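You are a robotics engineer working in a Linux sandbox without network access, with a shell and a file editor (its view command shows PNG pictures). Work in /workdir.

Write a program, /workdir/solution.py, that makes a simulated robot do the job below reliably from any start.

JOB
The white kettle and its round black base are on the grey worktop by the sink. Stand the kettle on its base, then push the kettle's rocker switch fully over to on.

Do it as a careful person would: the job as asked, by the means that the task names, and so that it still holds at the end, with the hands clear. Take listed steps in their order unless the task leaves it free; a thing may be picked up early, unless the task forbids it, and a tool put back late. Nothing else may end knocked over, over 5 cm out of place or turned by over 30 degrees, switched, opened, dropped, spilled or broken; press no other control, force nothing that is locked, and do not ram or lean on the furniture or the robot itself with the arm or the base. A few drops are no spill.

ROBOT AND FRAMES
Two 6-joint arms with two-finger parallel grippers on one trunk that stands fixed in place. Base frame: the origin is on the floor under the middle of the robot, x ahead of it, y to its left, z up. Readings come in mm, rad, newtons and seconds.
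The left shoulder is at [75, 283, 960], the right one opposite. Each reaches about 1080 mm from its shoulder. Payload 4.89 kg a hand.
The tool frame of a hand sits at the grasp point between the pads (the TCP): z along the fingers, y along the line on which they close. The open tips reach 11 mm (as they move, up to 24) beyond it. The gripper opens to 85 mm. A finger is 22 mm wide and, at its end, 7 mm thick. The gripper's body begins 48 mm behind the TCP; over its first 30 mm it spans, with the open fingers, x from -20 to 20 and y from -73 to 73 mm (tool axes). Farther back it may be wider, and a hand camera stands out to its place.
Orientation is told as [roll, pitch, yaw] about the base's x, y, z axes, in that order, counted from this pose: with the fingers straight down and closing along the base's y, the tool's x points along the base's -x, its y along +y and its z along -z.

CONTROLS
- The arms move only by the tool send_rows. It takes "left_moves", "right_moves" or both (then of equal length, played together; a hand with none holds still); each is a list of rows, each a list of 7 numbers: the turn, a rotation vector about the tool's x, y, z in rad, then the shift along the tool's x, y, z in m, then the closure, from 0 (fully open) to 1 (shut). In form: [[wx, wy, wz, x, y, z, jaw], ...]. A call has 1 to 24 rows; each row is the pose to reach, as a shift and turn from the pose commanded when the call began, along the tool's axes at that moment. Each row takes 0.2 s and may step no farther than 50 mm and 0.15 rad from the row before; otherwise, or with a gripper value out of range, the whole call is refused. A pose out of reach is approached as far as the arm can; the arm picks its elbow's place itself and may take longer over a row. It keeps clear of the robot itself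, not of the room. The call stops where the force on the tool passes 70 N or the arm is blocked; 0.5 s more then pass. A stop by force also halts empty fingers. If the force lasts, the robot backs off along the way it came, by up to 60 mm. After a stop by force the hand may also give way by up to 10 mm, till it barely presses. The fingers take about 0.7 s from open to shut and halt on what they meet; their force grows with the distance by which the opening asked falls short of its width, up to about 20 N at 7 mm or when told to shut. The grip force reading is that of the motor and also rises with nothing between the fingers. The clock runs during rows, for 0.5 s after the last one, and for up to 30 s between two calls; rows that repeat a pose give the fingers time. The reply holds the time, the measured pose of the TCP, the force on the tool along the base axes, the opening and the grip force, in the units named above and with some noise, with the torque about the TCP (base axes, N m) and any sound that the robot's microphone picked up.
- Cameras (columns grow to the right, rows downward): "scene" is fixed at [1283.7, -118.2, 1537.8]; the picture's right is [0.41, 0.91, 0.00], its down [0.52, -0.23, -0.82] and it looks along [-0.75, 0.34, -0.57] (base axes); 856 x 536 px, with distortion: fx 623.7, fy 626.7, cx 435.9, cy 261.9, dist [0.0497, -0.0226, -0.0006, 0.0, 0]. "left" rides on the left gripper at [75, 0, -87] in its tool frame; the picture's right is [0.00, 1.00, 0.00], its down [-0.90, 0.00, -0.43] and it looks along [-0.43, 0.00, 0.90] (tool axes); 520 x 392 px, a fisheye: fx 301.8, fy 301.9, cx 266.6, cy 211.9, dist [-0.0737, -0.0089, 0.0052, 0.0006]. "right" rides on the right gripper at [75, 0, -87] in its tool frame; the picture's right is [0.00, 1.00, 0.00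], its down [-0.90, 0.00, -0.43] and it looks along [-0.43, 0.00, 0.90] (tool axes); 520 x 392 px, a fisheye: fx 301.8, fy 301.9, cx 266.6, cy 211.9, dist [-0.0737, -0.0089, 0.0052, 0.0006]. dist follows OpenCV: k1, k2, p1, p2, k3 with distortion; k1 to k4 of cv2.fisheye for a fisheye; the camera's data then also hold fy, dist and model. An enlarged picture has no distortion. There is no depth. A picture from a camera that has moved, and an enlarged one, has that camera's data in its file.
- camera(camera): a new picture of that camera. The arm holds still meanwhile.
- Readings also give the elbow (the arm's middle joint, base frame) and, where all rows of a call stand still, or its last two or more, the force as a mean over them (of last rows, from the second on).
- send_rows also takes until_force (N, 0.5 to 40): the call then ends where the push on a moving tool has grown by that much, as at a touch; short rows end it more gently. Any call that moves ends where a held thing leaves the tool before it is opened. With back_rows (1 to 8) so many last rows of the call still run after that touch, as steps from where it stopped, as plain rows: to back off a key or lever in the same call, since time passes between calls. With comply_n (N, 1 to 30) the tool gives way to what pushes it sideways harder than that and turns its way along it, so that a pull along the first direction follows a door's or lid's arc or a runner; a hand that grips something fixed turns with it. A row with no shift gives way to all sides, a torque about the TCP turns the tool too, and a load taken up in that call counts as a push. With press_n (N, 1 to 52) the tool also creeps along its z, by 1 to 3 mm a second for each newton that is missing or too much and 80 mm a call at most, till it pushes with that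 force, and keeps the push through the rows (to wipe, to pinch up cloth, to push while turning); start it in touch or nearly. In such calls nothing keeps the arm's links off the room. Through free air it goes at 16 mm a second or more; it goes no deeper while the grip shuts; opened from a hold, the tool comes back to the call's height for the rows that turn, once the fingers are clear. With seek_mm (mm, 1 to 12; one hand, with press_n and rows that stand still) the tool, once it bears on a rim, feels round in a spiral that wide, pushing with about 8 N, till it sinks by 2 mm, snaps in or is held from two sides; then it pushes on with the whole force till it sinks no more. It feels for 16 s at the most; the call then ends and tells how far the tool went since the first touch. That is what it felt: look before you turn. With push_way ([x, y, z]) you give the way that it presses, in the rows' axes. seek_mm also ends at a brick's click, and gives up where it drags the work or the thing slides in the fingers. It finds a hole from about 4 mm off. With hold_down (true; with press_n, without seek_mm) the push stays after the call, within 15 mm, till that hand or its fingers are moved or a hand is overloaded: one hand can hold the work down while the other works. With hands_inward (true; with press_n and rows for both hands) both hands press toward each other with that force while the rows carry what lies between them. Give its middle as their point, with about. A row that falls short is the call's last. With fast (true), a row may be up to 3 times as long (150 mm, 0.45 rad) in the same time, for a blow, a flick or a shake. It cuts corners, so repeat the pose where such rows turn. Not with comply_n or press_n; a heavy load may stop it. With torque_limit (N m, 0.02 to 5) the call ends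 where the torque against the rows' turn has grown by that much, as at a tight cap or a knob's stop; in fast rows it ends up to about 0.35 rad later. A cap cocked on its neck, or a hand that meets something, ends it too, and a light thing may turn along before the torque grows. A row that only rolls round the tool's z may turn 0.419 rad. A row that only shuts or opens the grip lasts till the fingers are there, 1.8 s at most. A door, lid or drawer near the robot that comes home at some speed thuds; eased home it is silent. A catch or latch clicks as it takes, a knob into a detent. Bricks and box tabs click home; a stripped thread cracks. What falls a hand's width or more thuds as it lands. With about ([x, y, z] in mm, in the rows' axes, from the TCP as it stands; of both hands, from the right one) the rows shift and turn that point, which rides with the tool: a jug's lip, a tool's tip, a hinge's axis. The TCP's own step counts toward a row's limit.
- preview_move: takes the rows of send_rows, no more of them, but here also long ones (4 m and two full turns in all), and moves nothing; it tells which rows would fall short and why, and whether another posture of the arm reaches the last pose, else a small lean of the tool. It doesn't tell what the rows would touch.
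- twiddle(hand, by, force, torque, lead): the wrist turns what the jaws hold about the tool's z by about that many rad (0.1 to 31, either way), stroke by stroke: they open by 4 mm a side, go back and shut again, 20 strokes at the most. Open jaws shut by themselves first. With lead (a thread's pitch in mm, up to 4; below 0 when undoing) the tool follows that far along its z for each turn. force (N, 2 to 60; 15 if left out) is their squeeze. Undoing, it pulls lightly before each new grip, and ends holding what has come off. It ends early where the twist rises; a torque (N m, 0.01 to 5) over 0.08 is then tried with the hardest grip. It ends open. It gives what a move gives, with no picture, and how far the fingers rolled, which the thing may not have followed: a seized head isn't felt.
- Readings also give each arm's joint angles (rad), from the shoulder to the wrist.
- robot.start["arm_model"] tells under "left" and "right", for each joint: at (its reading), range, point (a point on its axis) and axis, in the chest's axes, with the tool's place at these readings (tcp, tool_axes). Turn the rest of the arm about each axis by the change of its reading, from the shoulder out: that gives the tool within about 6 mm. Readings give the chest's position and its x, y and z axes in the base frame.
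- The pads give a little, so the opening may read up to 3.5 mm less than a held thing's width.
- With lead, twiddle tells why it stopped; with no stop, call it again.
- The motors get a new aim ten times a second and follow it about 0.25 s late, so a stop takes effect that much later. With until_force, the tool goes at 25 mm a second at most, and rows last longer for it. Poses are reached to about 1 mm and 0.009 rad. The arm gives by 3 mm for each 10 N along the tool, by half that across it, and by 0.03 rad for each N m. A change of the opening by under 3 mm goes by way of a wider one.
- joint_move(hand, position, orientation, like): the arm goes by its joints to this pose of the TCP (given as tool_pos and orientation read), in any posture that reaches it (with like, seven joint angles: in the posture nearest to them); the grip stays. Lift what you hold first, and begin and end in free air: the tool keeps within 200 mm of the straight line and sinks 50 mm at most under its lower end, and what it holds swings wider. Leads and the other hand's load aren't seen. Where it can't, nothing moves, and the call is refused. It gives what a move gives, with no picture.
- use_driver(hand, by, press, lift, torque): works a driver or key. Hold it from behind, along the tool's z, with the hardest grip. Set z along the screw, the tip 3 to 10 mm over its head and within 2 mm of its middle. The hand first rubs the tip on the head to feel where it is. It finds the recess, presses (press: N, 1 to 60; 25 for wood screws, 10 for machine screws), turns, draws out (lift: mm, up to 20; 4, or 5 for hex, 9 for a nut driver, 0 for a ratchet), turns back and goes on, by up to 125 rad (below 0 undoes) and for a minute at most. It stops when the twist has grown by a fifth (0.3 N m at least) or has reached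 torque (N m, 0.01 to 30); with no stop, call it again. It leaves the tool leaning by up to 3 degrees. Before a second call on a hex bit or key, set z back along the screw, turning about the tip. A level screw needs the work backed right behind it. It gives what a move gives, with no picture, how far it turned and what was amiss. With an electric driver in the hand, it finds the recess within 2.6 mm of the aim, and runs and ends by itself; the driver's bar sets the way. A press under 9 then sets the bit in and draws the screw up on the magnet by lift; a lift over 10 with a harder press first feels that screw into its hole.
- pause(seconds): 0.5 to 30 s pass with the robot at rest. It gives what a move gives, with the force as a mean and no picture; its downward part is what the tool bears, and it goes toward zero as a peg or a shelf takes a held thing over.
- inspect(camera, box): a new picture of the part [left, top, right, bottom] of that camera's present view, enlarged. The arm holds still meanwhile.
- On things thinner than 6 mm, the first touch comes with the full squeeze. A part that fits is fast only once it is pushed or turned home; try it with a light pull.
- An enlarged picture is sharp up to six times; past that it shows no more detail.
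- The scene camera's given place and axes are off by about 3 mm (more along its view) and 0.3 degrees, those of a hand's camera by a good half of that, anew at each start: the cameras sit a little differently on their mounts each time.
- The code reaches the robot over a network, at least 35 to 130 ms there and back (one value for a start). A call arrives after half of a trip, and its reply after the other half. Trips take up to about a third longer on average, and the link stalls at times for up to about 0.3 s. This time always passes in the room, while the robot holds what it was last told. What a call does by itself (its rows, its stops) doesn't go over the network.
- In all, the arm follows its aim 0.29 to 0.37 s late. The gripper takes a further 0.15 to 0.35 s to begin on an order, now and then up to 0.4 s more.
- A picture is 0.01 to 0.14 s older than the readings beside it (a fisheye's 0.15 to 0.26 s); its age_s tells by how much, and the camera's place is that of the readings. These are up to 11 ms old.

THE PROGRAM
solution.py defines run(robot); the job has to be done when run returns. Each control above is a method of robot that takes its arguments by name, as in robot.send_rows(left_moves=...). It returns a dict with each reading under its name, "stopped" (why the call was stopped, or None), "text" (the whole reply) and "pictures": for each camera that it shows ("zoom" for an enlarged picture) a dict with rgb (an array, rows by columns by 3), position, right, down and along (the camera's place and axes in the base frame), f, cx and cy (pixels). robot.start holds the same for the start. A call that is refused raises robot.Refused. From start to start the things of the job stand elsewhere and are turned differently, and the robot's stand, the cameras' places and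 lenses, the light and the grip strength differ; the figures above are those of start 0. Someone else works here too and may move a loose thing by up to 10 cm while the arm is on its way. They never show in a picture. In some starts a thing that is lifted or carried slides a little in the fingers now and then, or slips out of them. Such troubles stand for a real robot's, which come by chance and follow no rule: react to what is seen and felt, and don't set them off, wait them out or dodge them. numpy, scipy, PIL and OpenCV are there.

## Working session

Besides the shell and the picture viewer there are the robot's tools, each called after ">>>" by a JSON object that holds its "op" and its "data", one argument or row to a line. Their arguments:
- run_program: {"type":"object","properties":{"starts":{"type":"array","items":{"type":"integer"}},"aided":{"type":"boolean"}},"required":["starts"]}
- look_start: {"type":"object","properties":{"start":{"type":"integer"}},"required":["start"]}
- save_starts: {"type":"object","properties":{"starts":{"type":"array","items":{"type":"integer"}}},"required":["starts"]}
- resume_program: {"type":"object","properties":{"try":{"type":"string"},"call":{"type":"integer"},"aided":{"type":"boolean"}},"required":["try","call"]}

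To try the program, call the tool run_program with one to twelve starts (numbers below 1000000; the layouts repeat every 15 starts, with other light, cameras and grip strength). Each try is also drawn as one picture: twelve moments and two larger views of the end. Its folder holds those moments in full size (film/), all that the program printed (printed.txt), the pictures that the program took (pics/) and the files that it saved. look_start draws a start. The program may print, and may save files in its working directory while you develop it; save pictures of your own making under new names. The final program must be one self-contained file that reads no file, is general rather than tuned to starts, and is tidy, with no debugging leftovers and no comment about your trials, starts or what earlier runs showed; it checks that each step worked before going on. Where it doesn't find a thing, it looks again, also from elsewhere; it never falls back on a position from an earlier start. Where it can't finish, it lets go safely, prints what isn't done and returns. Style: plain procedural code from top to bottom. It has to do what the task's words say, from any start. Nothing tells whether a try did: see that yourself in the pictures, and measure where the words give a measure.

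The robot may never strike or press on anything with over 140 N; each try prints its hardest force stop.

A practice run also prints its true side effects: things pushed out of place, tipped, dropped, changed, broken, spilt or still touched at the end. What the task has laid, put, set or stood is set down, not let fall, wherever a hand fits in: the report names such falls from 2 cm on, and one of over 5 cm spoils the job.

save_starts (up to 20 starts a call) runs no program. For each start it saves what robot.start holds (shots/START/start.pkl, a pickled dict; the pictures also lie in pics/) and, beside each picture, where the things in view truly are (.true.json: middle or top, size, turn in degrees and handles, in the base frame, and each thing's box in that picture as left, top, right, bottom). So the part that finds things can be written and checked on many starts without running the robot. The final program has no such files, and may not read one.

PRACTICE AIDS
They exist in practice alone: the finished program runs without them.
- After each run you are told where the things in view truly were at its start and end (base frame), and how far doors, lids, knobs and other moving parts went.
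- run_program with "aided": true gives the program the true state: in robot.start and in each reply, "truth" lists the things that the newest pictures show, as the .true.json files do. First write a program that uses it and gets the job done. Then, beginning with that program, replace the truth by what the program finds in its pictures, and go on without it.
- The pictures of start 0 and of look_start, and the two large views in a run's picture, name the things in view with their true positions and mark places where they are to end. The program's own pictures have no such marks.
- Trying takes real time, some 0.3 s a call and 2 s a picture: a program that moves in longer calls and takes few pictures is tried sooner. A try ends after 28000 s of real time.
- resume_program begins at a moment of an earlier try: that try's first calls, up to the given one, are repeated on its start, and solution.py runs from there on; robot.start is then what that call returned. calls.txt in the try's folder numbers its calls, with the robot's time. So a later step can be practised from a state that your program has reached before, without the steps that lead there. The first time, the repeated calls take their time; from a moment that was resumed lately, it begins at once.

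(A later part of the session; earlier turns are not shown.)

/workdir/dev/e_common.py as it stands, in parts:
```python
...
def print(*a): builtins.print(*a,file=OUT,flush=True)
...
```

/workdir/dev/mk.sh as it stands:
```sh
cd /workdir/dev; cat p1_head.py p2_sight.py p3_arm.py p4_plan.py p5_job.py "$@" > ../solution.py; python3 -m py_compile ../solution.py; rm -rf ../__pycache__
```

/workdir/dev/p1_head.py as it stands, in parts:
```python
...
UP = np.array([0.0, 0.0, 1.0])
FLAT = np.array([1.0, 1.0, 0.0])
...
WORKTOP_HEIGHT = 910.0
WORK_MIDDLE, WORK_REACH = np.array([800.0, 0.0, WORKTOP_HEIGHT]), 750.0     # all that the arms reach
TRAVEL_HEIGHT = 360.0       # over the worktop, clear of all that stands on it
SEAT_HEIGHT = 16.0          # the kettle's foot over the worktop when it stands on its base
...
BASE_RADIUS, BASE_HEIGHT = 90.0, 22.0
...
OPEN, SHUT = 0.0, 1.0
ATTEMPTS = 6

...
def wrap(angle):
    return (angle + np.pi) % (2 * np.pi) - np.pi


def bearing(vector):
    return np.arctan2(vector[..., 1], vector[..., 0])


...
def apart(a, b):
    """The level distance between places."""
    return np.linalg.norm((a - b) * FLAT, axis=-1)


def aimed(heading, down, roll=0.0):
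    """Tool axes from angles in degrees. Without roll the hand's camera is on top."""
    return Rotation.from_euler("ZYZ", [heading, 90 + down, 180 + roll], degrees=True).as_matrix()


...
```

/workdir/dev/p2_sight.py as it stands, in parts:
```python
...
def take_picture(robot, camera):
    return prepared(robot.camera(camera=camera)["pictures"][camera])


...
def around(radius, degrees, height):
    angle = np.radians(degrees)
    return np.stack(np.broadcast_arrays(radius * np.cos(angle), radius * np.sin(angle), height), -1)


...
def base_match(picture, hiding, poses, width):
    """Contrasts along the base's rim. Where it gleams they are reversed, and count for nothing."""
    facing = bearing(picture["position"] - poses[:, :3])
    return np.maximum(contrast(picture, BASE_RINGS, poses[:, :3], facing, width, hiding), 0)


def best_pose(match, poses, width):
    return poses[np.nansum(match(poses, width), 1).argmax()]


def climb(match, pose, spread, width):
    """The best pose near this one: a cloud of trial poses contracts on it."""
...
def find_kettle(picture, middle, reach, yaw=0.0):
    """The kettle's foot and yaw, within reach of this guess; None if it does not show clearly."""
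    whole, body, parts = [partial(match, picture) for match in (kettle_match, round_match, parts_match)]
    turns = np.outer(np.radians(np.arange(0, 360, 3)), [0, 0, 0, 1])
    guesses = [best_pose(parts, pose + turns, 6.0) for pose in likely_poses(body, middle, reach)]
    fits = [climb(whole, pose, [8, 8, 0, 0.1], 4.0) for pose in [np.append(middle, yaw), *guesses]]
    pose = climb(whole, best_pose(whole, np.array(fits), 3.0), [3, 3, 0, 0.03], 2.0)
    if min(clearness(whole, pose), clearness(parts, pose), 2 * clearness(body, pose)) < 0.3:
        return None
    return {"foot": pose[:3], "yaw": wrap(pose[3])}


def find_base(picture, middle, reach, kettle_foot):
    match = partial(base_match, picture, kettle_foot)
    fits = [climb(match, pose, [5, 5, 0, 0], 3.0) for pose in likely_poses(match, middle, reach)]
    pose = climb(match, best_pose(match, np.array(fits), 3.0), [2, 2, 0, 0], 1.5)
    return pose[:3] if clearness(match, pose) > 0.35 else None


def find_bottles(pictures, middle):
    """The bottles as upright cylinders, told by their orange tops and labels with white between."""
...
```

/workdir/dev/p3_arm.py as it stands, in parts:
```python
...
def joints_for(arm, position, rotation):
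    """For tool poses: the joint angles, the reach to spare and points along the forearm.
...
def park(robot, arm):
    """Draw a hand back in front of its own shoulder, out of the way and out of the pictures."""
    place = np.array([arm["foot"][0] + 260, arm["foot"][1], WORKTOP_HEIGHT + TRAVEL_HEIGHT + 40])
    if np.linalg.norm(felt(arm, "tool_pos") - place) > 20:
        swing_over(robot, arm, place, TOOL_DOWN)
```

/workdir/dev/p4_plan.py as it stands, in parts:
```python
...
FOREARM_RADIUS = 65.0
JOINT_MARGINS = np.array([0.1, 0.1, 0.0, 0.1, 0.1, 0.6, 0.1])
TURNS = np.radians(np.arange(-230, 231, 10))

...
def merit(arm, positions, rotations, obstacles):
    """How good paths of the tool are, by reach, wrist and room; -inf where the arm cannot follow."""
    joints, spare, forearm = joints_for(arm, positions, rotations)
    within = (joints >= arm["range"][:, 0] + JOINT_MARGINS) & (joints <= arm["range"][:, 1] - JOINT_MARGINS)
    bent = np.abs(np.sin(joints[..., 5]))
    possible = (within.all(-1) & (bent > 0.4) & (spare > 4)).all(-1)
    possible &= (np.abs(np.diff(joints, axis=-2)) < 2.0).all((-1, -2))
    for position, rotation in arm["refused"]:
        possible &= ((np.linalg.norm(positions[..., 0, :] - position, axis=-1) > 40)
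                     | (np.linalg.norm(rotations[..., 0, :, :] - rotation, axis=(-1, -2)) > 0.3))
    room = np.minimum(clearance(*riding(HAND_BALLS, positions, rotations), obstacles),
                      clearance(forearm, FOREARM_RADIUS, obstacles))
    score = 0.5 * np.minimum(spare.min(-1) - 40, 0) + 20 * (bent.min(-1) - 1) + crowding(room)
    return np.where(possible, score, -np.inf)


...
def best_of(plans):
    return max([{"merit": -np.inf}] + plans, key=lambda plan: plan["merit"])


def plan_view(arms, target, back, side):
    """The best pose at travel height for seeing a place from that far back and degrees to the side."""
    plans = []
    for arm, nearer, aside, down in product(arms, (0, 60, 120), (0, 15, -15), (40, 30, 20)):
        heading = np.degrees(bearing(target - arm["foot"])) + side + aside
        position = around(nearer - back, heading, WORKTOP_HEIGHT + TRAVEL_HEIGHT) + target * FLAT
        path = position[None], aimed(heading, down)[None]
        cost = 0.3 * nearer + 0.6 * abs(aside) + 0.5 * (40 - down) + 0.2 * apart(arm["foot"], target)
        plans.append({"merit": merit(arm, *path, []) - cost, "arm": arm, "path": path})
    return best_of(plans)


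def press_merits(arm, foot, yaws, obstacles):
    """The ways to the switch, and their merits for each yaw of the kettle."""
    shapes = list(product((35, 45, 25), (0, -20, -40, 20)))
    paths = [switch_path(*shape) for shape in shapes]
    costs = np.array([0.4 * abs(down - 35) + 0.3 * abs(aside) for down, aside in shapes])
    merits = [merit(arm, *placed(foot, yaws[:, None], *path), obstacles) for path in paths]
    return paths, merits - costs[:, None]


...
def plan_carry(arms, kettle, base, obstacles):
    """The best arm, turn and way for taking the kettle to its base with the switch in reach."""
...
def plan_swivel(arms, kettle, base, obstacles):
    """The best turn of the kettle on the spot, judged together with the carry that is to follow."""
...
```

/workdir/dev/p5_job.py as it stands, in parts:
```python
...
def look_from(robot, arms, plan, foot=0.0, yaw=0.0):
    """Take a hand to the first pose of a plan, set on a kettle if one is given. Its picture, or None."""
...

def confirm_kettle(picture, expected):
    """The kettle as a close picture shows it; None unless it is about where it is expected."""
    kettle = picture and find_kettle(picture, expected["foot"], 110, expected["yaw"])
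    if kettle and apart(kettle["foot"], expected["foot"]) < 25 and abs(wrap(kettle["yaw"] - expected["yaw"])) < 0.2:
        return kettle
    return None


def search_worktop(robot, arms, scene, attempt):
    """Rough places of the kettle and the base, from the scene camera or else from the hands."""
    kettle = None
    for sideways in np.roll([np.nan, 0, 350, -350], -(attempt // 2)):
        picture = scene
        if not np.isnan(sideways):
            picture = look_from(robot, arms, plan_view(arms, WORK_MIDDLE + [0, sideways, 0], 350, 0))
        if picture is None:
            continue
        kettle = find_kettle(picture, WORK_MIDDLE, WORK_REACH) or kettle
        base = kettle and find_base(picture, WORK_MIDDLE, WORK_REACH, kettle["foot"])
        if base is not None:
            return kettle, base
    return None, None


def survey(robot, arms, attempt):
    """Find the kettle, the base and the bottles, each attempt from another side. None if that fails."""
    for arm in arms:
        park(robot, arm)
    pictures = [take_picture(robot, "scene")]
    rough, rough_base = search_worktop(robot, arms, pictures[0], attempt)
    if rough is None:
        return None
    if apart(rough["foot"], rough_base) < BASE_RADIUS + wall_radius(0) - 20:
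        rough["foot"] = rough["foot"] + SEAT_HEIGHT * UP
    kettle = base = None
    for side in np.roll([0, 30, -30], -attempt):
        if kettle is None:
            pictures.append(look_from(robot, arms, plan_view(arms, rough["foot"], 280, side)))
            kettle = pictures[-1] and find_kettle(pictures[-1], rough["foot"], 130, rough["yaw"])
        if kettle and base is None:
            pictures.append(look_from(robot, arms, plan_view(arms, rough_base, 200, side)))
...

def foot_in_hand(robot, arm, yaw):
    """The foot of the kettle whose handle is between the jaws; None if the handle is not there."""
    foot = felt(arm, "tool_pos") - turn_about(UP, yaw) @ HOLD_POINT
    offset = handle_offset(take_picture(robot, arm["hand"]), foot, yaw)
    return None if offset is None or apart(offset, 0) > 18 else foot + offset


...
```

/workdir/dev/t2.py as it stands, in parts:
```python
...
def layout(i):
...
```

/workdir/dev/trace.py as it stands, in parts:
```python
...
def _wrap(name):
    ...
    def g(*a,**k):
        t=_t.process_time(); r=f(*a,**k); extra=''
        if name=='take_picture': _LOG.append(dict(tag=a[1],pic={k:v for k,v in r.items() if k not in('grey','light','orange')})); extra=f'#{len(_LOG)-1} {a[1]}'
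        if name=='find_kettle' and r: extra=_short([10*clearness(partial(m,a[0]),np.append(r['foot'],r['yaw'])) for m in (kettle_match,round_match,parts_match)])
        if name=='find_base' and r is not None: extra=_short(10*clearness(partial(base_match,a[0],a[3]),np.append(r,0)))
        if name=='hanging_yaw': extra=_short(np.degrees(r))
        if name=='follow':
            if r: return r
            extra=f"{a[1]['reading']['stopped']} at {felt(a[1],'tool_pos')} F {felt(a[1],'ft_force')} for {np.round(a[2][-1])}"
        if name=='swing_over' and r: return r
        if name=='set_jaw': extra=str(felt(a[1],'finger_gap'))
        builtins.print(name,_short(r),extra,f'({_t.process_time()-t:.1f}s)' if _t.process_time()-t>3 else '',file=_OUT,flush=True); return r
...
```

>>> {"op": "resume_program", "data": {
  "try": "023_start113",
  "call": 105
}}

```text
start 113: the program ran to its end; ended at 250 s after 0 calls; force stops 0; side effects: none; picture: runs/026_start113/film.png
truly, at the start (base frame, mm): kettle middle [771.0, 319.0, 1008.0], turned -134.0 degrees; kettle base top [989.0, 140.0, 927.0], turned -152.0 degrees; kettle switch middle [686.0, 369.0, 932.0], turned to -0.0 degrees (shut 0.0, open 14.0); dish soap pump middle [690.0, 498.0, 1101.0], slid to -0.0 (shut 0.0, open 12.0); dish soap bottle middle [699.0, 501.0, 996.0], turned -20.0 degrees; kettle lid middle [791.0, 338.0, 1109.0], turned to -0.0 degrees (shut 0.0, open 82.0); tap spout middle [531.0, 883.0, 1182.0], turned to 0.0 degrees (shut 0.0, open 60.0)
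truly, at the end (base frame, mm): kettle middle [793.0, 312.0, 1008.0], turned -96.0 degrees; kettle base top [989.0, 140.0, 927.0], turned -152.0 degrees; kettle switch middle [695.0, 298.0, 932.0], turned to 0.0 degrees (shut 0.0, open 14.0); dish soap pump middle [690.0, 498.0, 1101.0], slid to -0.0 (shut 0.0, open 12.0); dish soap bottle middle [699.0, 501.0, 996.0], turned -20.0 degrees; kettle lid middle [796.0, 340.0, 1109.0], turned to -0.0 degrees (shut 0.0, open 82.0); tap spout middle [531.0, 883.0, 1182.0], turned to 0.0 degrees (shut 0.0, open 60.0); spray bottle trigger middle [944.0, 536.0, 1135.0], turned to -0.0 degrees (shut 0.0, open 20.0); sponge middle [813.0, 601.0, 926.0]; spray bottle middle [953.0, 501.0, 1045.0], turned -75.0 degrees; tap lever middle [628.0, 896.0, 982.0], turned to -0.0 degrees (shut 0.0, open 40.0)
truly, parts that move: kettle switch turns from 0 (shut) to 14 (open) degrees: -0 at the start, -0 to -0 on the way, 0 at the end; dish soap pump slides from 0 (shut) to 12 (open) mm: -0 at the start, -0 to -0 on the way, -0 at the end; kettle lid turns from 0 (shut) to 82 (open) degrees: -0 at the start, -0 to -0 on the way, -0 at the end; tap spout turns from 0 (shut) to 60 (open) degrees: 0 at the start, 0 to 0 on the way, 0 at the end; spray bottle trigger turns from 0 (shut) to 20 (open) degrees: -0 at the start, -0 to -0 on the way, -0 at the end; tap lever turns from 0 (shut) to 40 (open) degrees: -0 at the start, -0 to -0 on the way, -0 at the end
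time_s: 249.5
left_tool_pos: [619.9, 563.6, 1270.1]
left_orientation: [0.0, 0.872, 2.258]
left_ft_force: [-0.1, 0.5, -0.1]
left_mean force: [0.33, -0.06, -0.08]
left_wrist_torque: [-0.01, 0.0, 0.02]
left_finger_gap: 85.2
left_finger_force: 0.0
left_joint angles: [-0.833, 0.564, 0.0, 0.777, 4.311, -0.71, -1.796]
left_elbow: [218.5, 584.5, 1318.8]
right_tool_pos: [320.3, -419.5, 1309.8]
right_orientation: [-0.002, 0.0, -0.002]
right_ft_force: [-0.4, -0.5, -0.2]
right_mean force: [-0.08, -0.16, -0.02]
right_wrist_torque: [0.02, -0.01, -0.01]
right_finger_gap: 85.2
right_finger_force: 0.0
right_joint angles: [-0.538, -0.497, 0.0, 1.478, 0.981, 1.571, -0.538]
right_elbow: [-107.2, -310.2, 1334.6]
left joints allow a turn about the tool's z of: [1.222, -4.712]
chest position: [0.0, 0.1, 960.0]
chest axes: [[1.0, 0.0, 0.0], [0.0, 1.0, 0.0], [0.0, 0.0, 1.0]]
```

```bash
cd /workdir/runs; for d in 02[23]_*; do echo -n "$d "; awk '{if($4=="joint_move") printf "%.1f ", $2-p; p=$2}' $d/calls.txt; echo; done
```

```text
022_start105 1.4 2.1 7.4 2.3 5.2 4.1 2.2 5.0 
022_start109 1.8 2.1 7.2 2.2 4.8 4.1 2.1 4.9 
022_start114 2.2 1.2 7.2 1.8 4.8 5.0 2.2 3.8 
023_start106 1.1 2.3 8.2 2.6 5.2 4.7 2.0 4.6 
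023_start107 1.5 2.2 7.4 2.2 5.2 4.6 5.0 3.4 
023_start108 1.5 2.3 7.8 2.3 5.2 4.5 2.2 4.9 
023_start110 1.6 2.2 7.6 2.0 8.1 7.6 4.9 4.6 4.5 7.9 2.3 3.3 4.5 4.1 7.5 4.8 7.6 3.2 4.5 4.8 4.2 2.2 2.9 5.2 3.2 
023_start111 1.5 2.1 6.8 2.1 5.3 4.2 2.1 4.8 
023_start112 1.7 2.0 7.5 2.4 5.4 3.1 8.0 2.3 3.2 2.3 4.9 
023_start113 2.4 2.3 7.5 2.3 5.2 4.4 4.5 8.3 2.2 3.0 4.5 4.2 7.2 4.7 4.0 5.4 3.1 4.5 4.1 7.2 4.0 2.3 2.8 2.2 4.7 
023_start115 1.1 2.3 7.8 2.1 5.2 4.7 5.7 3.3 
023_start116 1.4 2.3 8.3 2.3 5.2 4.4 5.0 3.4 
023_start117 1.1 2.3 8.2 2.2 5.3 4.7 4.5 7.9 2.4 3.2 4.5 4.0 7.1 4.9 7.2 3.0 4.6 4.0 6.9 4.6 2.1 3.1 2.1 4.6 
023_start118 1.5 2.1 7.2 2.4 5.1 4.3 2.1 4.7 
023_start119 1.3 2.4 8.1 2.9 5.2 4.2 4.9 3.3 
```

```bash
cd /workdir/dev; python3 - <<'EOF'
s=open('p4_plan.py').read()
s=s.replace('''JOINT_MARGINS = np.array([0.1, 0.1, 0.0, 0.1, 0.1, 0.6, 0.1])
''','''LOW_MARGINS = np.array([0.1, 0.1, 0.0, 0.1, 0.1, 0.6, 0.1])
HIGH_MARGINS = np.array([0.1, 0.1, 0.0, 0.1, 2.3, 0.6, 0.1])    # a wound-up wrist would swing wide
''').replace('''arm["range"][:, 0] + JOINT_MARGINS''','''arm["range"][:, 0] + LOW_MARGINS''').replace('''arm["range"][:, 1] - JOINT_MARGINS''','''arm["range"][:, 1] - HIGH_MARGINS''')
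a=s.index('def plan_view('); b=s.index('def press_merits(')
s=s[:a]+'''def plan_view(arms, target, back, across=0.0):
    """A pose at travel height that sees a place from that far back.

    The line of sight begins at the nearer shoulder, or that part of the way across to the other.
    """
    near, far = sorted((arm["foot"] for arm in arms), key=partial(apart, target))
    sight, plans = np.degrees(bearing(target - near - across * (far - near))), []
    for arm, nearer, aside, down in product(arms, (0, 60, 120), (0, 10, -10), (40, 30, 20)):
        position = target * FLAT + around(nearer - back, sight + aside, WORKTOP_HEIGHT + TRAVEL_HEIGHT)
        path = position[None], aimed(sight + aside, down)[None]
        cost = 0.3 * nearer + abs(aside) + 0.5 * (40 - down) + 0.2 * apart(arm["foot"], target)
        plans.append({"merit": merit(arm, *path, []) - cost, "arm": arm, "path": path})
    return best_of(plans)


'''+s[b:]
open('p4_plan.py','w').write(s)

s=open('p2_sight.py').read()
s=s.replace('''    pose = climb(whole, best_pose(whole, np.array(fits), 3.0), [3, 3, 0, 0.03], 2.0)
''','''    scores = np.nansum(whole(np.array(fits), 3.0), 1)
    scores[0] *= 1.3
    pose = climb(whole, fits[scores.argmax()], [3, 3, 0, 0.03], 2.0)
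''').replace('''"""The kettle's foot and yaw, within reach of this guess; None if it does not show clearly."""''','''"""The kettle's foot and yaw, by preference near this guess; None if it does not show clearly."""''')
open('p2_sight.py','w').write(s)

s=open('p5_job.py').read()
a=s.index('def confirm_kettle('); b=s.index('def foot_in_hand(')
s=s[:a]+'''def confirm_kettle(picture, expected):
    """The kettle as a close picture shows it; None unless it is about where it is expected."""
    kettle = picture and find_kettle(picture, expected["foot"], 110, expected["yaw"])
    if kettle is None or apart(kettle["foot"], expected["foot"]) > 30:
        return None
    return kettle if abs(wrap(kettle["yaw"] - expected["yaw"])) < 0.2 else None


def search_worktop(robot, arms, scene, hands_first):
    """Rough places of the kettle and the base, from the scene camera or from a hand here and there."""
    targets = [WORK_MIDDLE + [0, sideways, 0] for sideways in (0, 350, -350)]
    kettle = None
    for target in [*targets, None] if hands_first else [None, *targets]:
        picture = scene if target is None else look_from(robot, arms, plan_view(arms, target, 350))
        if picture is None:
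            continue
        kettle = find_kettle(picture, WORK_MIDDLE, WORK_REACH) or kettle
        base = kettle and find_base(picture, WORK_MIDDLE, WORK_REACH, kettle["foot"])
        if base is not None:
            return kettle, base
    return None, None


def survey(robot, arms, attempt):
    """Find the kettle, the base and the bottles, in each attempt from another side; else None."""
    for arm in arms:
        park(robot, arm)
    scene = take_picture(robot, "scene")
    rough, rough_base = search_worktop(robot, arms, scene, hands_first=attempt % 3 == 2)
    if rough is None:
        return None
    if apart(rough["foot"], rough_base) < BASE_RADIUS + 60:
        rough["foot"] = rough["foot"] + SEAT_HEIGHT * UP
    across = (0.0, 0.4, 0.2, 0.7)[attempt % 4]
    kettle_view = look_from(robot, arms, plan_view(arms, rough["foot"], 280, across))
    base_view = look_from(robot, arms, plan_view(arms, rough_base, 200, across))
    if kettle_view is None or base_view is None:
        return None
    kettle = find_kettle(kettle_view, rough["foot"], 130, rough["yaw"]) or rough
    base = find_base(base_view, rough_base, 130, kettle["foot"])
    if base is None:
        return None
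    seen = {"kettle": kettle, "base": base, "bottles": find_bottles([scene, kettle_view, base_view], base)}
    base_in_scene = find_base(scene, base, 24, rough["foot"])
    if base_in_scene is not None and attempt < 2:   # later, the arm in the view must not stall the job
        pose = np.append(base_in_scene, 0)[None]
        seen["rim"] = pose, base_match(scene, rough["foot"], pose, 3.0)
    return seen


def base_unmoved(robot, seen, kettle_foot):
    """Whether the scene camera still shows the base's rim where it did, as far as it can be seen."""
    if "rim" not in seen or apart(kettle_foot, seen["base"]) < 60:
        return True
    pose, before = seen["rim"]
    now = base_match(take_picture(robot, "scene"), kettle_foot, pose, 3.0)
    return np.nansum(np.minimum(now, before)) >= 0.45 * np.nansum(before[np.isfinite(now)])


'''+s[b:]
open('p5_job.py','w').write(s)
s=open('trace.py').read()
s=s.replace("        if name=='swing_over' and r: return r\n","        if name=='swing_over':\n            if r: return r\n            extra=f\"{a[1]['hand']} refused {len(a[1]['refused'])} {a[1]['reading'].get('stopped')} to {a[2].round()}\"\n")
open('trace.py','w').write(s)
EOF
sed -i 's/ATTEMPTS = 6/ATTEMPTS = 8/' p1_head.py
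cat > t14.py <<'EOF'
exec(open('/workdir/dev/t2.py').read().split("if __name__")[0])
rng=np.random.default_rng(1); bad=0; n=0; J=[]
for i in range(15):
    arms,k,B,obs=layout(i)
    V=[plan_view(arms,t,b,s) for t,b in((k['foot'],280),(B,200)) for s in (0,.4,.2,.7)]+[plan_view(arms,WORK_MIDDLE+[0,y,0],350) for y in (0,350,-350)]
    if i in (0,8,9,14): print(i,[(p['arm']['hand'][0],p['path'][0][0,:2].round().astype(int).tolist()) if np.isfinite(p['merit']) else None for p in V])
    assert all(np.isfinite(p['merit']) for p in V)
    J+=[joints_for(p['arm'],*p['path'])[0][0] for p in V]
    for r in range(16):
        a=rng.uniform(0,7); d=np.array([np.cos(a),np.sin(a),0])*rng.uniform(40,100)
        k2=dict(foot=k['foot']+d*(r%2),yaw=k['yaw']+rng.normal()*.3); B2=B+d*(1-r%2)
        if apart(k2['foot'],B2)<185 or apart(k2['foot'],obs[0][0])<130 if obs else False: continue
        c,s=plan_carry(arms,k2,B2,obs),plan_swivel(arms,k2,B2,obs); n+=1
        m=max(c['merit'],s['merit'])
        if m<-150: bad+=1; print('  hard',i,k2['foot'][:2].round(),round(np.degrees(k2['yaw'])),B2[:2].round(),round(m,0) if np.isfinite(m) else m)
print(n,bad,np.min(J,0).round(2),np.max(J,0).round(2))
EOF
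python3 t14.py 2>&1 | tail -40
```

```text
0 [('l', [485, 254]), ('l', [467, 125]), ('l', [469, 193]), ('r', [492, 34]), ('l', [743, 295]), ('l', [744, 220]), ('l', [740, 257]), ('l', [748, 204]), ('l', [496, 173]), ('l', [452, 383]), ('r', [452, -383])]
  hard 1 [660. 303.] 159 [1102.  201.] -180.0
  hard 1 [680. 389.] 144 [1033.  243.] -361.0
  hard 1 [660. 303.] 169 [1110.  292.] -280.0
  hard 1 [660. 303.] 136 [1112.  247.] -435.0
  hard 1 [694. 363.] 148 [1033.  243.] -181.0
  hard 1 [660. 303.] 166 [1112.  236.] -357.0
  hard 1 [660. 303.] 142 [1114.  281.] -458.0
  hard 1 [643. 366.] 114 [1033.  243.] -251.0
  hard 3 [706. 357.] 121 [917. 264.] -167.0
8 [('l', [514, 371]), ('l', [529, 249]), ('l', [515, 308]), ('l', [539, 224]), ('l', [798, 198]), ('l', [789, 128]), ('l', [790, 164]), ('l', [791, 111]), ('l', [496, 173]), ('l', [452, 383]), ('r', [452, -383])]
  hard 8 [864. 376.] -130 [989. 140.] -271.0
  hard 8 [869. 369.] -116 [989. 140.] -235.0
9 [('r', [483, -313]), ('r', [482, -182]), ('r', [475, -248]), ('r', [549, -167]), ('r', [595, -511]), ('r', [623, -438]), ('r', [606, -471]), ('r', [649, -405]), ('l', [496, 173]), ('l', [452, 383]), ('r', [452, -383])]
14 [('l', [449, 419]), ('l', [478, 293]), ('l', [457, 351]), ('l', [490, 273]), ('l', [741, 350]), ('l', [747, 276]), ('l', [741, 312]), ('l', [751, 263]), ('l', [496, 173]), ('l', [452, 383]), ('r', [452, -383])]
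219 11 [-0.84 -0.59 -0.    0.34 -1.05 -2.36 -0.52] [ 0.81  0.76 -0.    1.73 -0.62 -0.86  0.63]
```

```bash
cd /workdir && cat dev/mk.sh && wc -l dev/p*.py dev/trace.py && cat dev/p1_head.py dev/p2_sight.py
```

```text
cd /workdir/dev; cat p1_head.py p2_sight.py p3_arm.py p4_plan.py p5_job.py "$@" > ../solution.py; python3 -m py_compile ../solution.py; rm -rf ../__pycache__
   80 dev/p1_head.py
  233 dev/p2_sight.py
  144 dev/p3_arm.py
  135 dev/p3b_arm.py
  151 dev/p4_plan.py
  223 dev/p5_job.py
   35 dev/trace.py
 1001 total
"""Stand the kettle on its base, then push its rocker switch over to on.

The kettle is too heavy to hang level from a pinch. The open jaws are therefore put round the
upright of its handle from the side and canted until they lock on it under the kettle's own weight.
Where the handle points the wrong way for that, the kettle is first swivelled on the worktop.

Lengths are in mm and angles in rad unless a name says degrees. The kettle's own frame has its
origin in the middle of the foot, x toward the handle and z up.
"""
from functools import partial
from itertools import product

import cv2
import numpy as np
from scipy.ndimage import map_coordinates
from scipy.spatial.transform import Rotation

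UP = np.array([0.0, 0.0, 1.0])
FLAT = np.array([1.0, 1.0, 0.0])
TOOL_DOWN = np.diag([-1.0, 1.0, -1.0])

WORKTOP_HEIGHT = 910.0
WORK_MIDDLE, WORK_REACH = np.array([800.0, 0.0, WORKTOP_HEIGHT]), 750.0     # all that the arms reach
TRAVEL_HEIGHT = 360.0       # over the worktop, clear of all that stands on it
SEAT_HEIGHT = 16.0          # the kettle's foot over the worktop when it stands on its base
CARRY_HEIGHT = 41.0         # the foot over the worktop while carried, clear of the base's rim
BASE_RADIUS, BASE_HEIGHT = 90.0, 22.0

HOLD_POINT = np.array([124.0, 0.0, 109.0])      # on the handle's upright
PINCH_POINT = np.array([104.0, 0.0, 172.0])     # on the handle's upper corner
LOOSE_CANT, TIGHT_CANT = 45.0, 59.0             # degrees
SWITCH_ANGLE = np.radians(-60)
SWITCH_PAD = np.array([112.0, 0.0, 26.0])       # this and the lamp along the switch's own direction
LAMP = np.array([108.0, 0.0, 21.0])

# For the soap and the spray: radius, height, and the heights of label, white part and orange top.
BOTTLES = [(45.0, 205.0, [(15, 65), (85, 125), (145, 190)]),
           (70.0, 280.0, [(5, 65), (95, 185), (203, 228)])]

OPEN, SHUT = 0.0, 1.0
ATTEMPTS = 8


# ---------------------------------------------------------------- geometry

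def turn_about(axis, angle):
    """Rotation matrices for one angle or an array of them."""
    angle = np.asarray(angle, float)
    matrices = Rotation.from_rotvec(np.outer(angle.ravel(), axis)).as_matrix()
    return matrices.reshape(angle.shape + (3, 3))


def wrap(angle):
    return (angle + np.pi) % (2 * np.pi) - np.pi


def bearing(vector):
    return np.arctan2(vector[..., 1], vector[..., 0])


def unit(vector):
    return vector / (np.linalg.norm(vector, axis=-1, keepdims=True) + 1e-9)


def apart(a, b):
    """The level distance between places."""
    return np.linalg.norm((a - b) * FLAT, axis=-1)


def aimed(heading, down, roll=0.0):
    """Tool axes from angles in degrees. Without roll the hand's camera is on top."""
    return Rotation.from_euler("ZYZ", [heading, 90 + down, 180 + roll], degrees=True).as_matrix()


def placed(foot, yaw, positions, rotations):
    """Tool poses given in the kettle's frame, brought into the base frame."""
    turn = turn_about(UP, yaw)
    return foot + (turn @ positions[..., None])[..., 0], turn @ rotations


# ---------------------------------------------------------------- pictures

def prepared(picture):
    """A picture with its camera's data as arrays, and layers of it with the fingers blanked out."""
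    picture = {name: np.array(value, float) if isinstance(value, (list, tuple)) else value
               for name, value in picture.items()}
    red, green, blue = picture["rgb"].astype(np.float32).transpose(2, 0, 1)
    grey = (red + green + blue) / 3
    orange = (red - blue > 0.5 * red + 10) & (green > 0.25 * red) & (green < 0.75 * red) & (red > 70)
    picture["grey"] = cv2.GaussianBlur(grey, (0, 0), 0.8)
    picture["light"] = cv2.GaussianBlur(grey, (0, 0), 8) + 8
    picture["orange"] = cv2.GaussianBlur(orange.astype(np.float32), (0, 0), 2)
    if picture.get("model") == "fisheye":
        rows, columns = np.indices(grey.shape)
        across = np.abs(columns - picture["cx"]) / picture["f"]
        down = (rows - picture["cy"]) / picture["f"]
        fingers = (across > 0.29) & (down > 0.13 + 0.7 * np.maximum(across - 0.42, 0))
        picture["grey"][fingers | (np.hypot(across, down) > 0.98) | (down > 0.55)] = np.nan
    return picture


def take_picture(robot, camera):
    return prepared(robot.camera(camera=camera)["pictures"][camera])


def project(picture, points):
    """Rows and columns of the pixels that show points of the base frame; far outside if none does."""
    ray = points - picture["position"]
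    x, y, z = ray @ picture["right"], ray @ picture["down"], ray @ picture["along"]
    off_axis = np.hypot(x, y) + 1e-9
    angle = np.arctan2(off_axis, z)
    if picture.get("model") == "fisheye":
        scale = angle * np.polyval([*picture["dist"][::-1], 1], angle ** 2) / off_axis
        x, y, in_view = x * scale, y * scale, angle < 1.2
    else:
        k1, k2, p1, p2, k3 = picture.get("dist", np.zeros(5))
        x, y, in_view = x / np.maximum(z, 1), y / np.maximum(z, 1), angle < 0.85
        r2 = x * x + y * y
        scale = np.polyval([k3, k2, k1, 1], r2)
        x, y = (x * scale + 2 * p1 * x * y + p2 * (r2 + 2 * x * x),
                y * scale + 2 * p2 * x * y + p1 * (r2 + 2 * y * y))
    pixels = [picture["cy"] + picture.get("fy", picture["f"]) * y, picture["cx"] + picture["f"] * x]
    return np.where(in_view, pixels, -100.0)


def sample(picture, layer, points):
    return map_coordinates(picture[layer], project(picture, points), order=1, cval=np.nan)


# ---------------------------------------------------------------- outlines
# A stroke is a row of points along an edge, each with the edge's direction and a thickness to add.
# Seen along that direction, the picture is dark on the left and bright on the right.
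# A pose of a thing is its x, y, z and yaw.

def stroke(corners, thickness=0.0, spacing=10.0):
    corners = np.array(corners, float)
    length = np.concatenate([[0], np.cumsum(np.linalg.norm(np.diff(corners, axis=0), axis=1))])
    marks = np.linspace(0, length[-1], int(length[-1] / spacing) + 2)
    ends = np.stack([np.interp(marks, length, values) for values in corners.T], 1)
    middles = (ends[1:] + ends[:-1]) / 2
    return np.column_stack([middles, unit(np.diff(ends, axis=0)), np.full(len(middles), thickness)])


def around(radius, degrees, height):
    angle = np.radians(degrees)
    return np.stack(np.broadcast_arrays(radius * np.cos(angle), radius * np.sin(angle), height), -1)


def arc(radius, height, first, last):
    return stroke(around(radius, np.linspace(first, last, 60), height), spacing=12.0)


def wall_radius(height):
    return 81 - 0.104 * height


def up_the_wall(degrees, first, last):
    heights = np.array([first, last])
    return stroke(around(wall_radius(heights), degrees, heights), spacing=14.0)


HANDLE = [(70, 0, 177), (96, 0, 180), (113, 0, 174), (122, 0, 158), (126, 0, 70), (123, 0, 54),
          (110, 0, 44), (84, 0, 38)]
PADDLE = [(98, -8.5, 20.5), (122, -8.5, 20.5), (122, 8.5, 20.5), (98, 8.5, 20.5)]
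KETTLE_PARTS = np.vstack([stroke(HANDLE, 10.8), stroke(HANDLE[::-1], 10.8),
                          stroke(PADDLE @ turn_about(UP, SWITCH_ANGLE).T, 4.0, 6.0),
                          up_the_wall(-92.5, 35, 130), up_the_wall(-101.5, 130, 35)])
KETTLE_FLANK = up_the_wall(0, 20, 185)
KETTLE_RINGS = np.vstack([arc(78.5, 15, 65, -65), arc(79.5, 0, -60, 60),
                          arc(59, 195.5, -80, 80), arc(61.5, 195, 100, 260)])
BASE_RINGS = np.vstack([arc(90, 1, -80, 80), arc(92, 21, 100, 260), arc(80, 16, 100, 260)])


def behind_kettle(picture, points, foot):
    """Whether the body of a kettle on that foot stands between the camera and the points."""
    reach = np.array([8, 20, 40, 70, 100, 140, 180, 230, 280.0])[:, None]
    ray = (points - foot)[..., None, :] + reach * unit(picture["position"] - points)[..., None, :]
    height = ray[..., 2]
    return ((height > 0) & (height < 203) & (apart(ray, 0) < wall_radius(height))).any(-1)


def contrast(picture, line, places, yaws, width, hiding=None):
    """For each pose and point of a stroke, how well the picture shows that edge: -1 to 1, or NaN."""
    turn = np.swapaxes(turn_about(UP, yaws), -1, -2)
    points = places[:, None] + line[:, :3] @ turn
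    outward = unit(np.cross(line[:, 3:6] @ turn, picture["position"] - points))
    edge = points + line[:, 6:] * outward
    bright, dark = [sample(picture, "grey", edge + side * outward) for side in (width, -width)]
    values = np.tanh(1.3 * (bright - dark) / sample(picture, "light", edge))
    if hiding is not None:
        values[behind_kettle(picture, edge, hiding)] = np.nan
    return values


def round_match(picture, poses, width):
    """Contrasts along the kettle's foot, lid and flanks, which look the same from all sides."""
    feet = poses[:, :3]
    view = picture["position"] - feet
    values = [contrast(picture, KETTLE_RINGS, feet, bearing(view), width)]
    grazing = np.arccos(np.clip(wall_radius(view[:, 2]) / (apart(view, 0) + 1), -1, 1))
    for side in (grazing, -grazing):
        flank = contrast(picture, KETTLE_FLANK, feet, bearing(view) + side, width)
        values.append(flank * np.sign(np.nansum(flank, 1, keepdims=True)))
    return np.hstack(values)


def parts_match(picture, poses, width):
    """Contrasts along the kettle's handle, switch and water gauge."""
    return contrast(picture, KETTLE_PARTS, poses[:, :3], poses[:, 3], width, poses[:, None, :3])


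def kettle_match(picture, poses, width):
    return np.hstack([round_match(picture, poses, width), parts_match(picture, poses, width)])


def base_match(picture, hiding, poses, width):
    """Contrasts along the base's rim. Where it gleams they are reversed, and count for nothing."""
    facing = bearing(picture["position"] - poses[:, :3])
    return np.maximum(contrast(picture, BASE_RINGS, poses[:, :3], facing, width, hiding), 0)


def best_pose(match, poses, width):
    return poses[np.nansum(match(poses, width), 1).argmax()]


def climb(match, pose, spread, width):
    """The best pose near this one: a cloud of trial poses contracts on it."""
    dice, cloud = np.random.default_rng(0), np.diag(spread)
    for _ in range(8):
        trials = pose + dice.normal(size=(100, len(cloud))) @ cloud
        best = trials[np.argsort(-np.nansum(match(trials, width), 1))[:16]]
        pose, cloud = best.mean(0), (best - pose) / 4
    return pose


def level_grid(middle, reach, spacing):
    offsets = np.arange(-reach, reach + 1, spacing)
    grid = np.meshgrid(middle[0] + offsets, middle[1] + offsets, middle[2], 0)
    return np.stack(grid, -1).reshape(-1, 4)


def likely_poses(match, middle, reach):
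    """The best few poses within reach of the middle for something round."""
    grid = level_grid(middle, reach, 8.0)
    scores = np.concatenate([np.nansum(match(grid[first:first + 2000], 5.0), 1)
                             for first in range(0, len(grid), 2000)])
    poses = []
    for _ in range(5):
        poses.append(grid[scores.argmax()])
        scores[apart(grid[:, :3], poses[-1][:3]) < 30] = -np.inf
    return poses


def clearness(match, pose):
    """The mean contrast along what can be seen of an outline; less if that is only a small part."""
    values = match(pose[None], 3.0)
    return np.nansum(values) / max(np.isfinite(values).sum(), 0.4 * values.size)


# ---------------------------------------------------------------- finding things

def find_kettle(picture, middle, reach, yaw=0.0):
    """The kettle's foot and yaw, by preference near this guess; None if it does not show clearly."""
    whole, body, parts = [partial(match, picture) for match in (kettle_match, round_match, parts_match)]
    turns = np.outer(np.radians(np.arange(0, 360, 3)), [0, 0, 0, 1])
    guesses = [best_pose(parts, pose + turns, 6.0) for pose in likely_poses(body, middle, reach)]
    fits = [climb(whole, pose, [8, 8, 0, 0.1], 4.0) for pose in [np.append(middle, yaw), *guesses]]
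    scores = np.nansum(whole(np.array(fits), 3.0), 1)
    scores[0] *= 1.3
    pose = climb(whole, fits[scores.argmax()], [3, 3, 0, 0.03], 2.0)
    if min(clearness(whole, pose), clearness(parts, pose), 2 * clearness(body, pose)) < 0.3:
        return None
    return {"foot": pose[:3], "yaw": wrap(pose[3])}


def find_base(picture, middle, reach, kettle_foot):
    match = partial(base_match, picture, kettle_foot)
    fits = [climb(match, pose, [5, 5, 0, 0], 3.0) for pose in likely_poses(match, middle, reach)]
    pose = climb(match, best_pose(match, np.array(fits), 3.0), [2, 2, 0, 0], 1.5)
    return pose[:3] if clearness(match, pose) > 0.35 else None


def find_bottles(pictures, middle):
    """The bottles as upright cylinders, told by their orange tops and labels with white between."""
    grid, bottles = level_grid(middle, 600, 7.0)[:, :3], []
    for radius, height, bands in BOTTLES:
        scores = 0
        for picture in pictures:
            levels = [grid + np.linspace(*band, 5)[:, None, None] * UP for band in bands]
            label, white, top = [np.nan_to_num(sample(picture, "orange", points)).mean(0)
                                 for points in levels]
            scores = scores + top * (1 + label - 1.5 * white)
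        if scores.max() > 1.0:
            bottles.append((grid[scores.argmax()], radius, height))
    return bottles


def handle_offset(picture, foot, yaw):
    """How far the handle between the jaws lies from where it should be; None if it is not there."""
    match, expected = partial(parts_match, picture), np.append(foot, yaw)
    heights = expected + np.outer(np.arange(-30, 16, 2), [0, 0, 1, 0])
    pose = climb(match, best_pose(match, heights, 4.0), [3, 3, 3, 0], 3.0)
    return (pose - expected)[:3] if clearness(match, pose) > 0.45 else None


def lamp_lit(picture, kettle):
    """Whether there is a bright spot, dark all round, in the middle of the switch's paddle."""
    middle = kettle["foot"] + turn_about(UP, kettle["yaw"] + SWITCH_ANGLE) @ LAMP
    spots = level_grid(middle, 8, 1.0)[:, :3]
    rings = spots[:, None] + around(7.0, np.arange(0, 360, 30), 0)
    return (sample(picture, "grey", spots) - sample(picture, "grey", rings).max(1) > 45).any()
```

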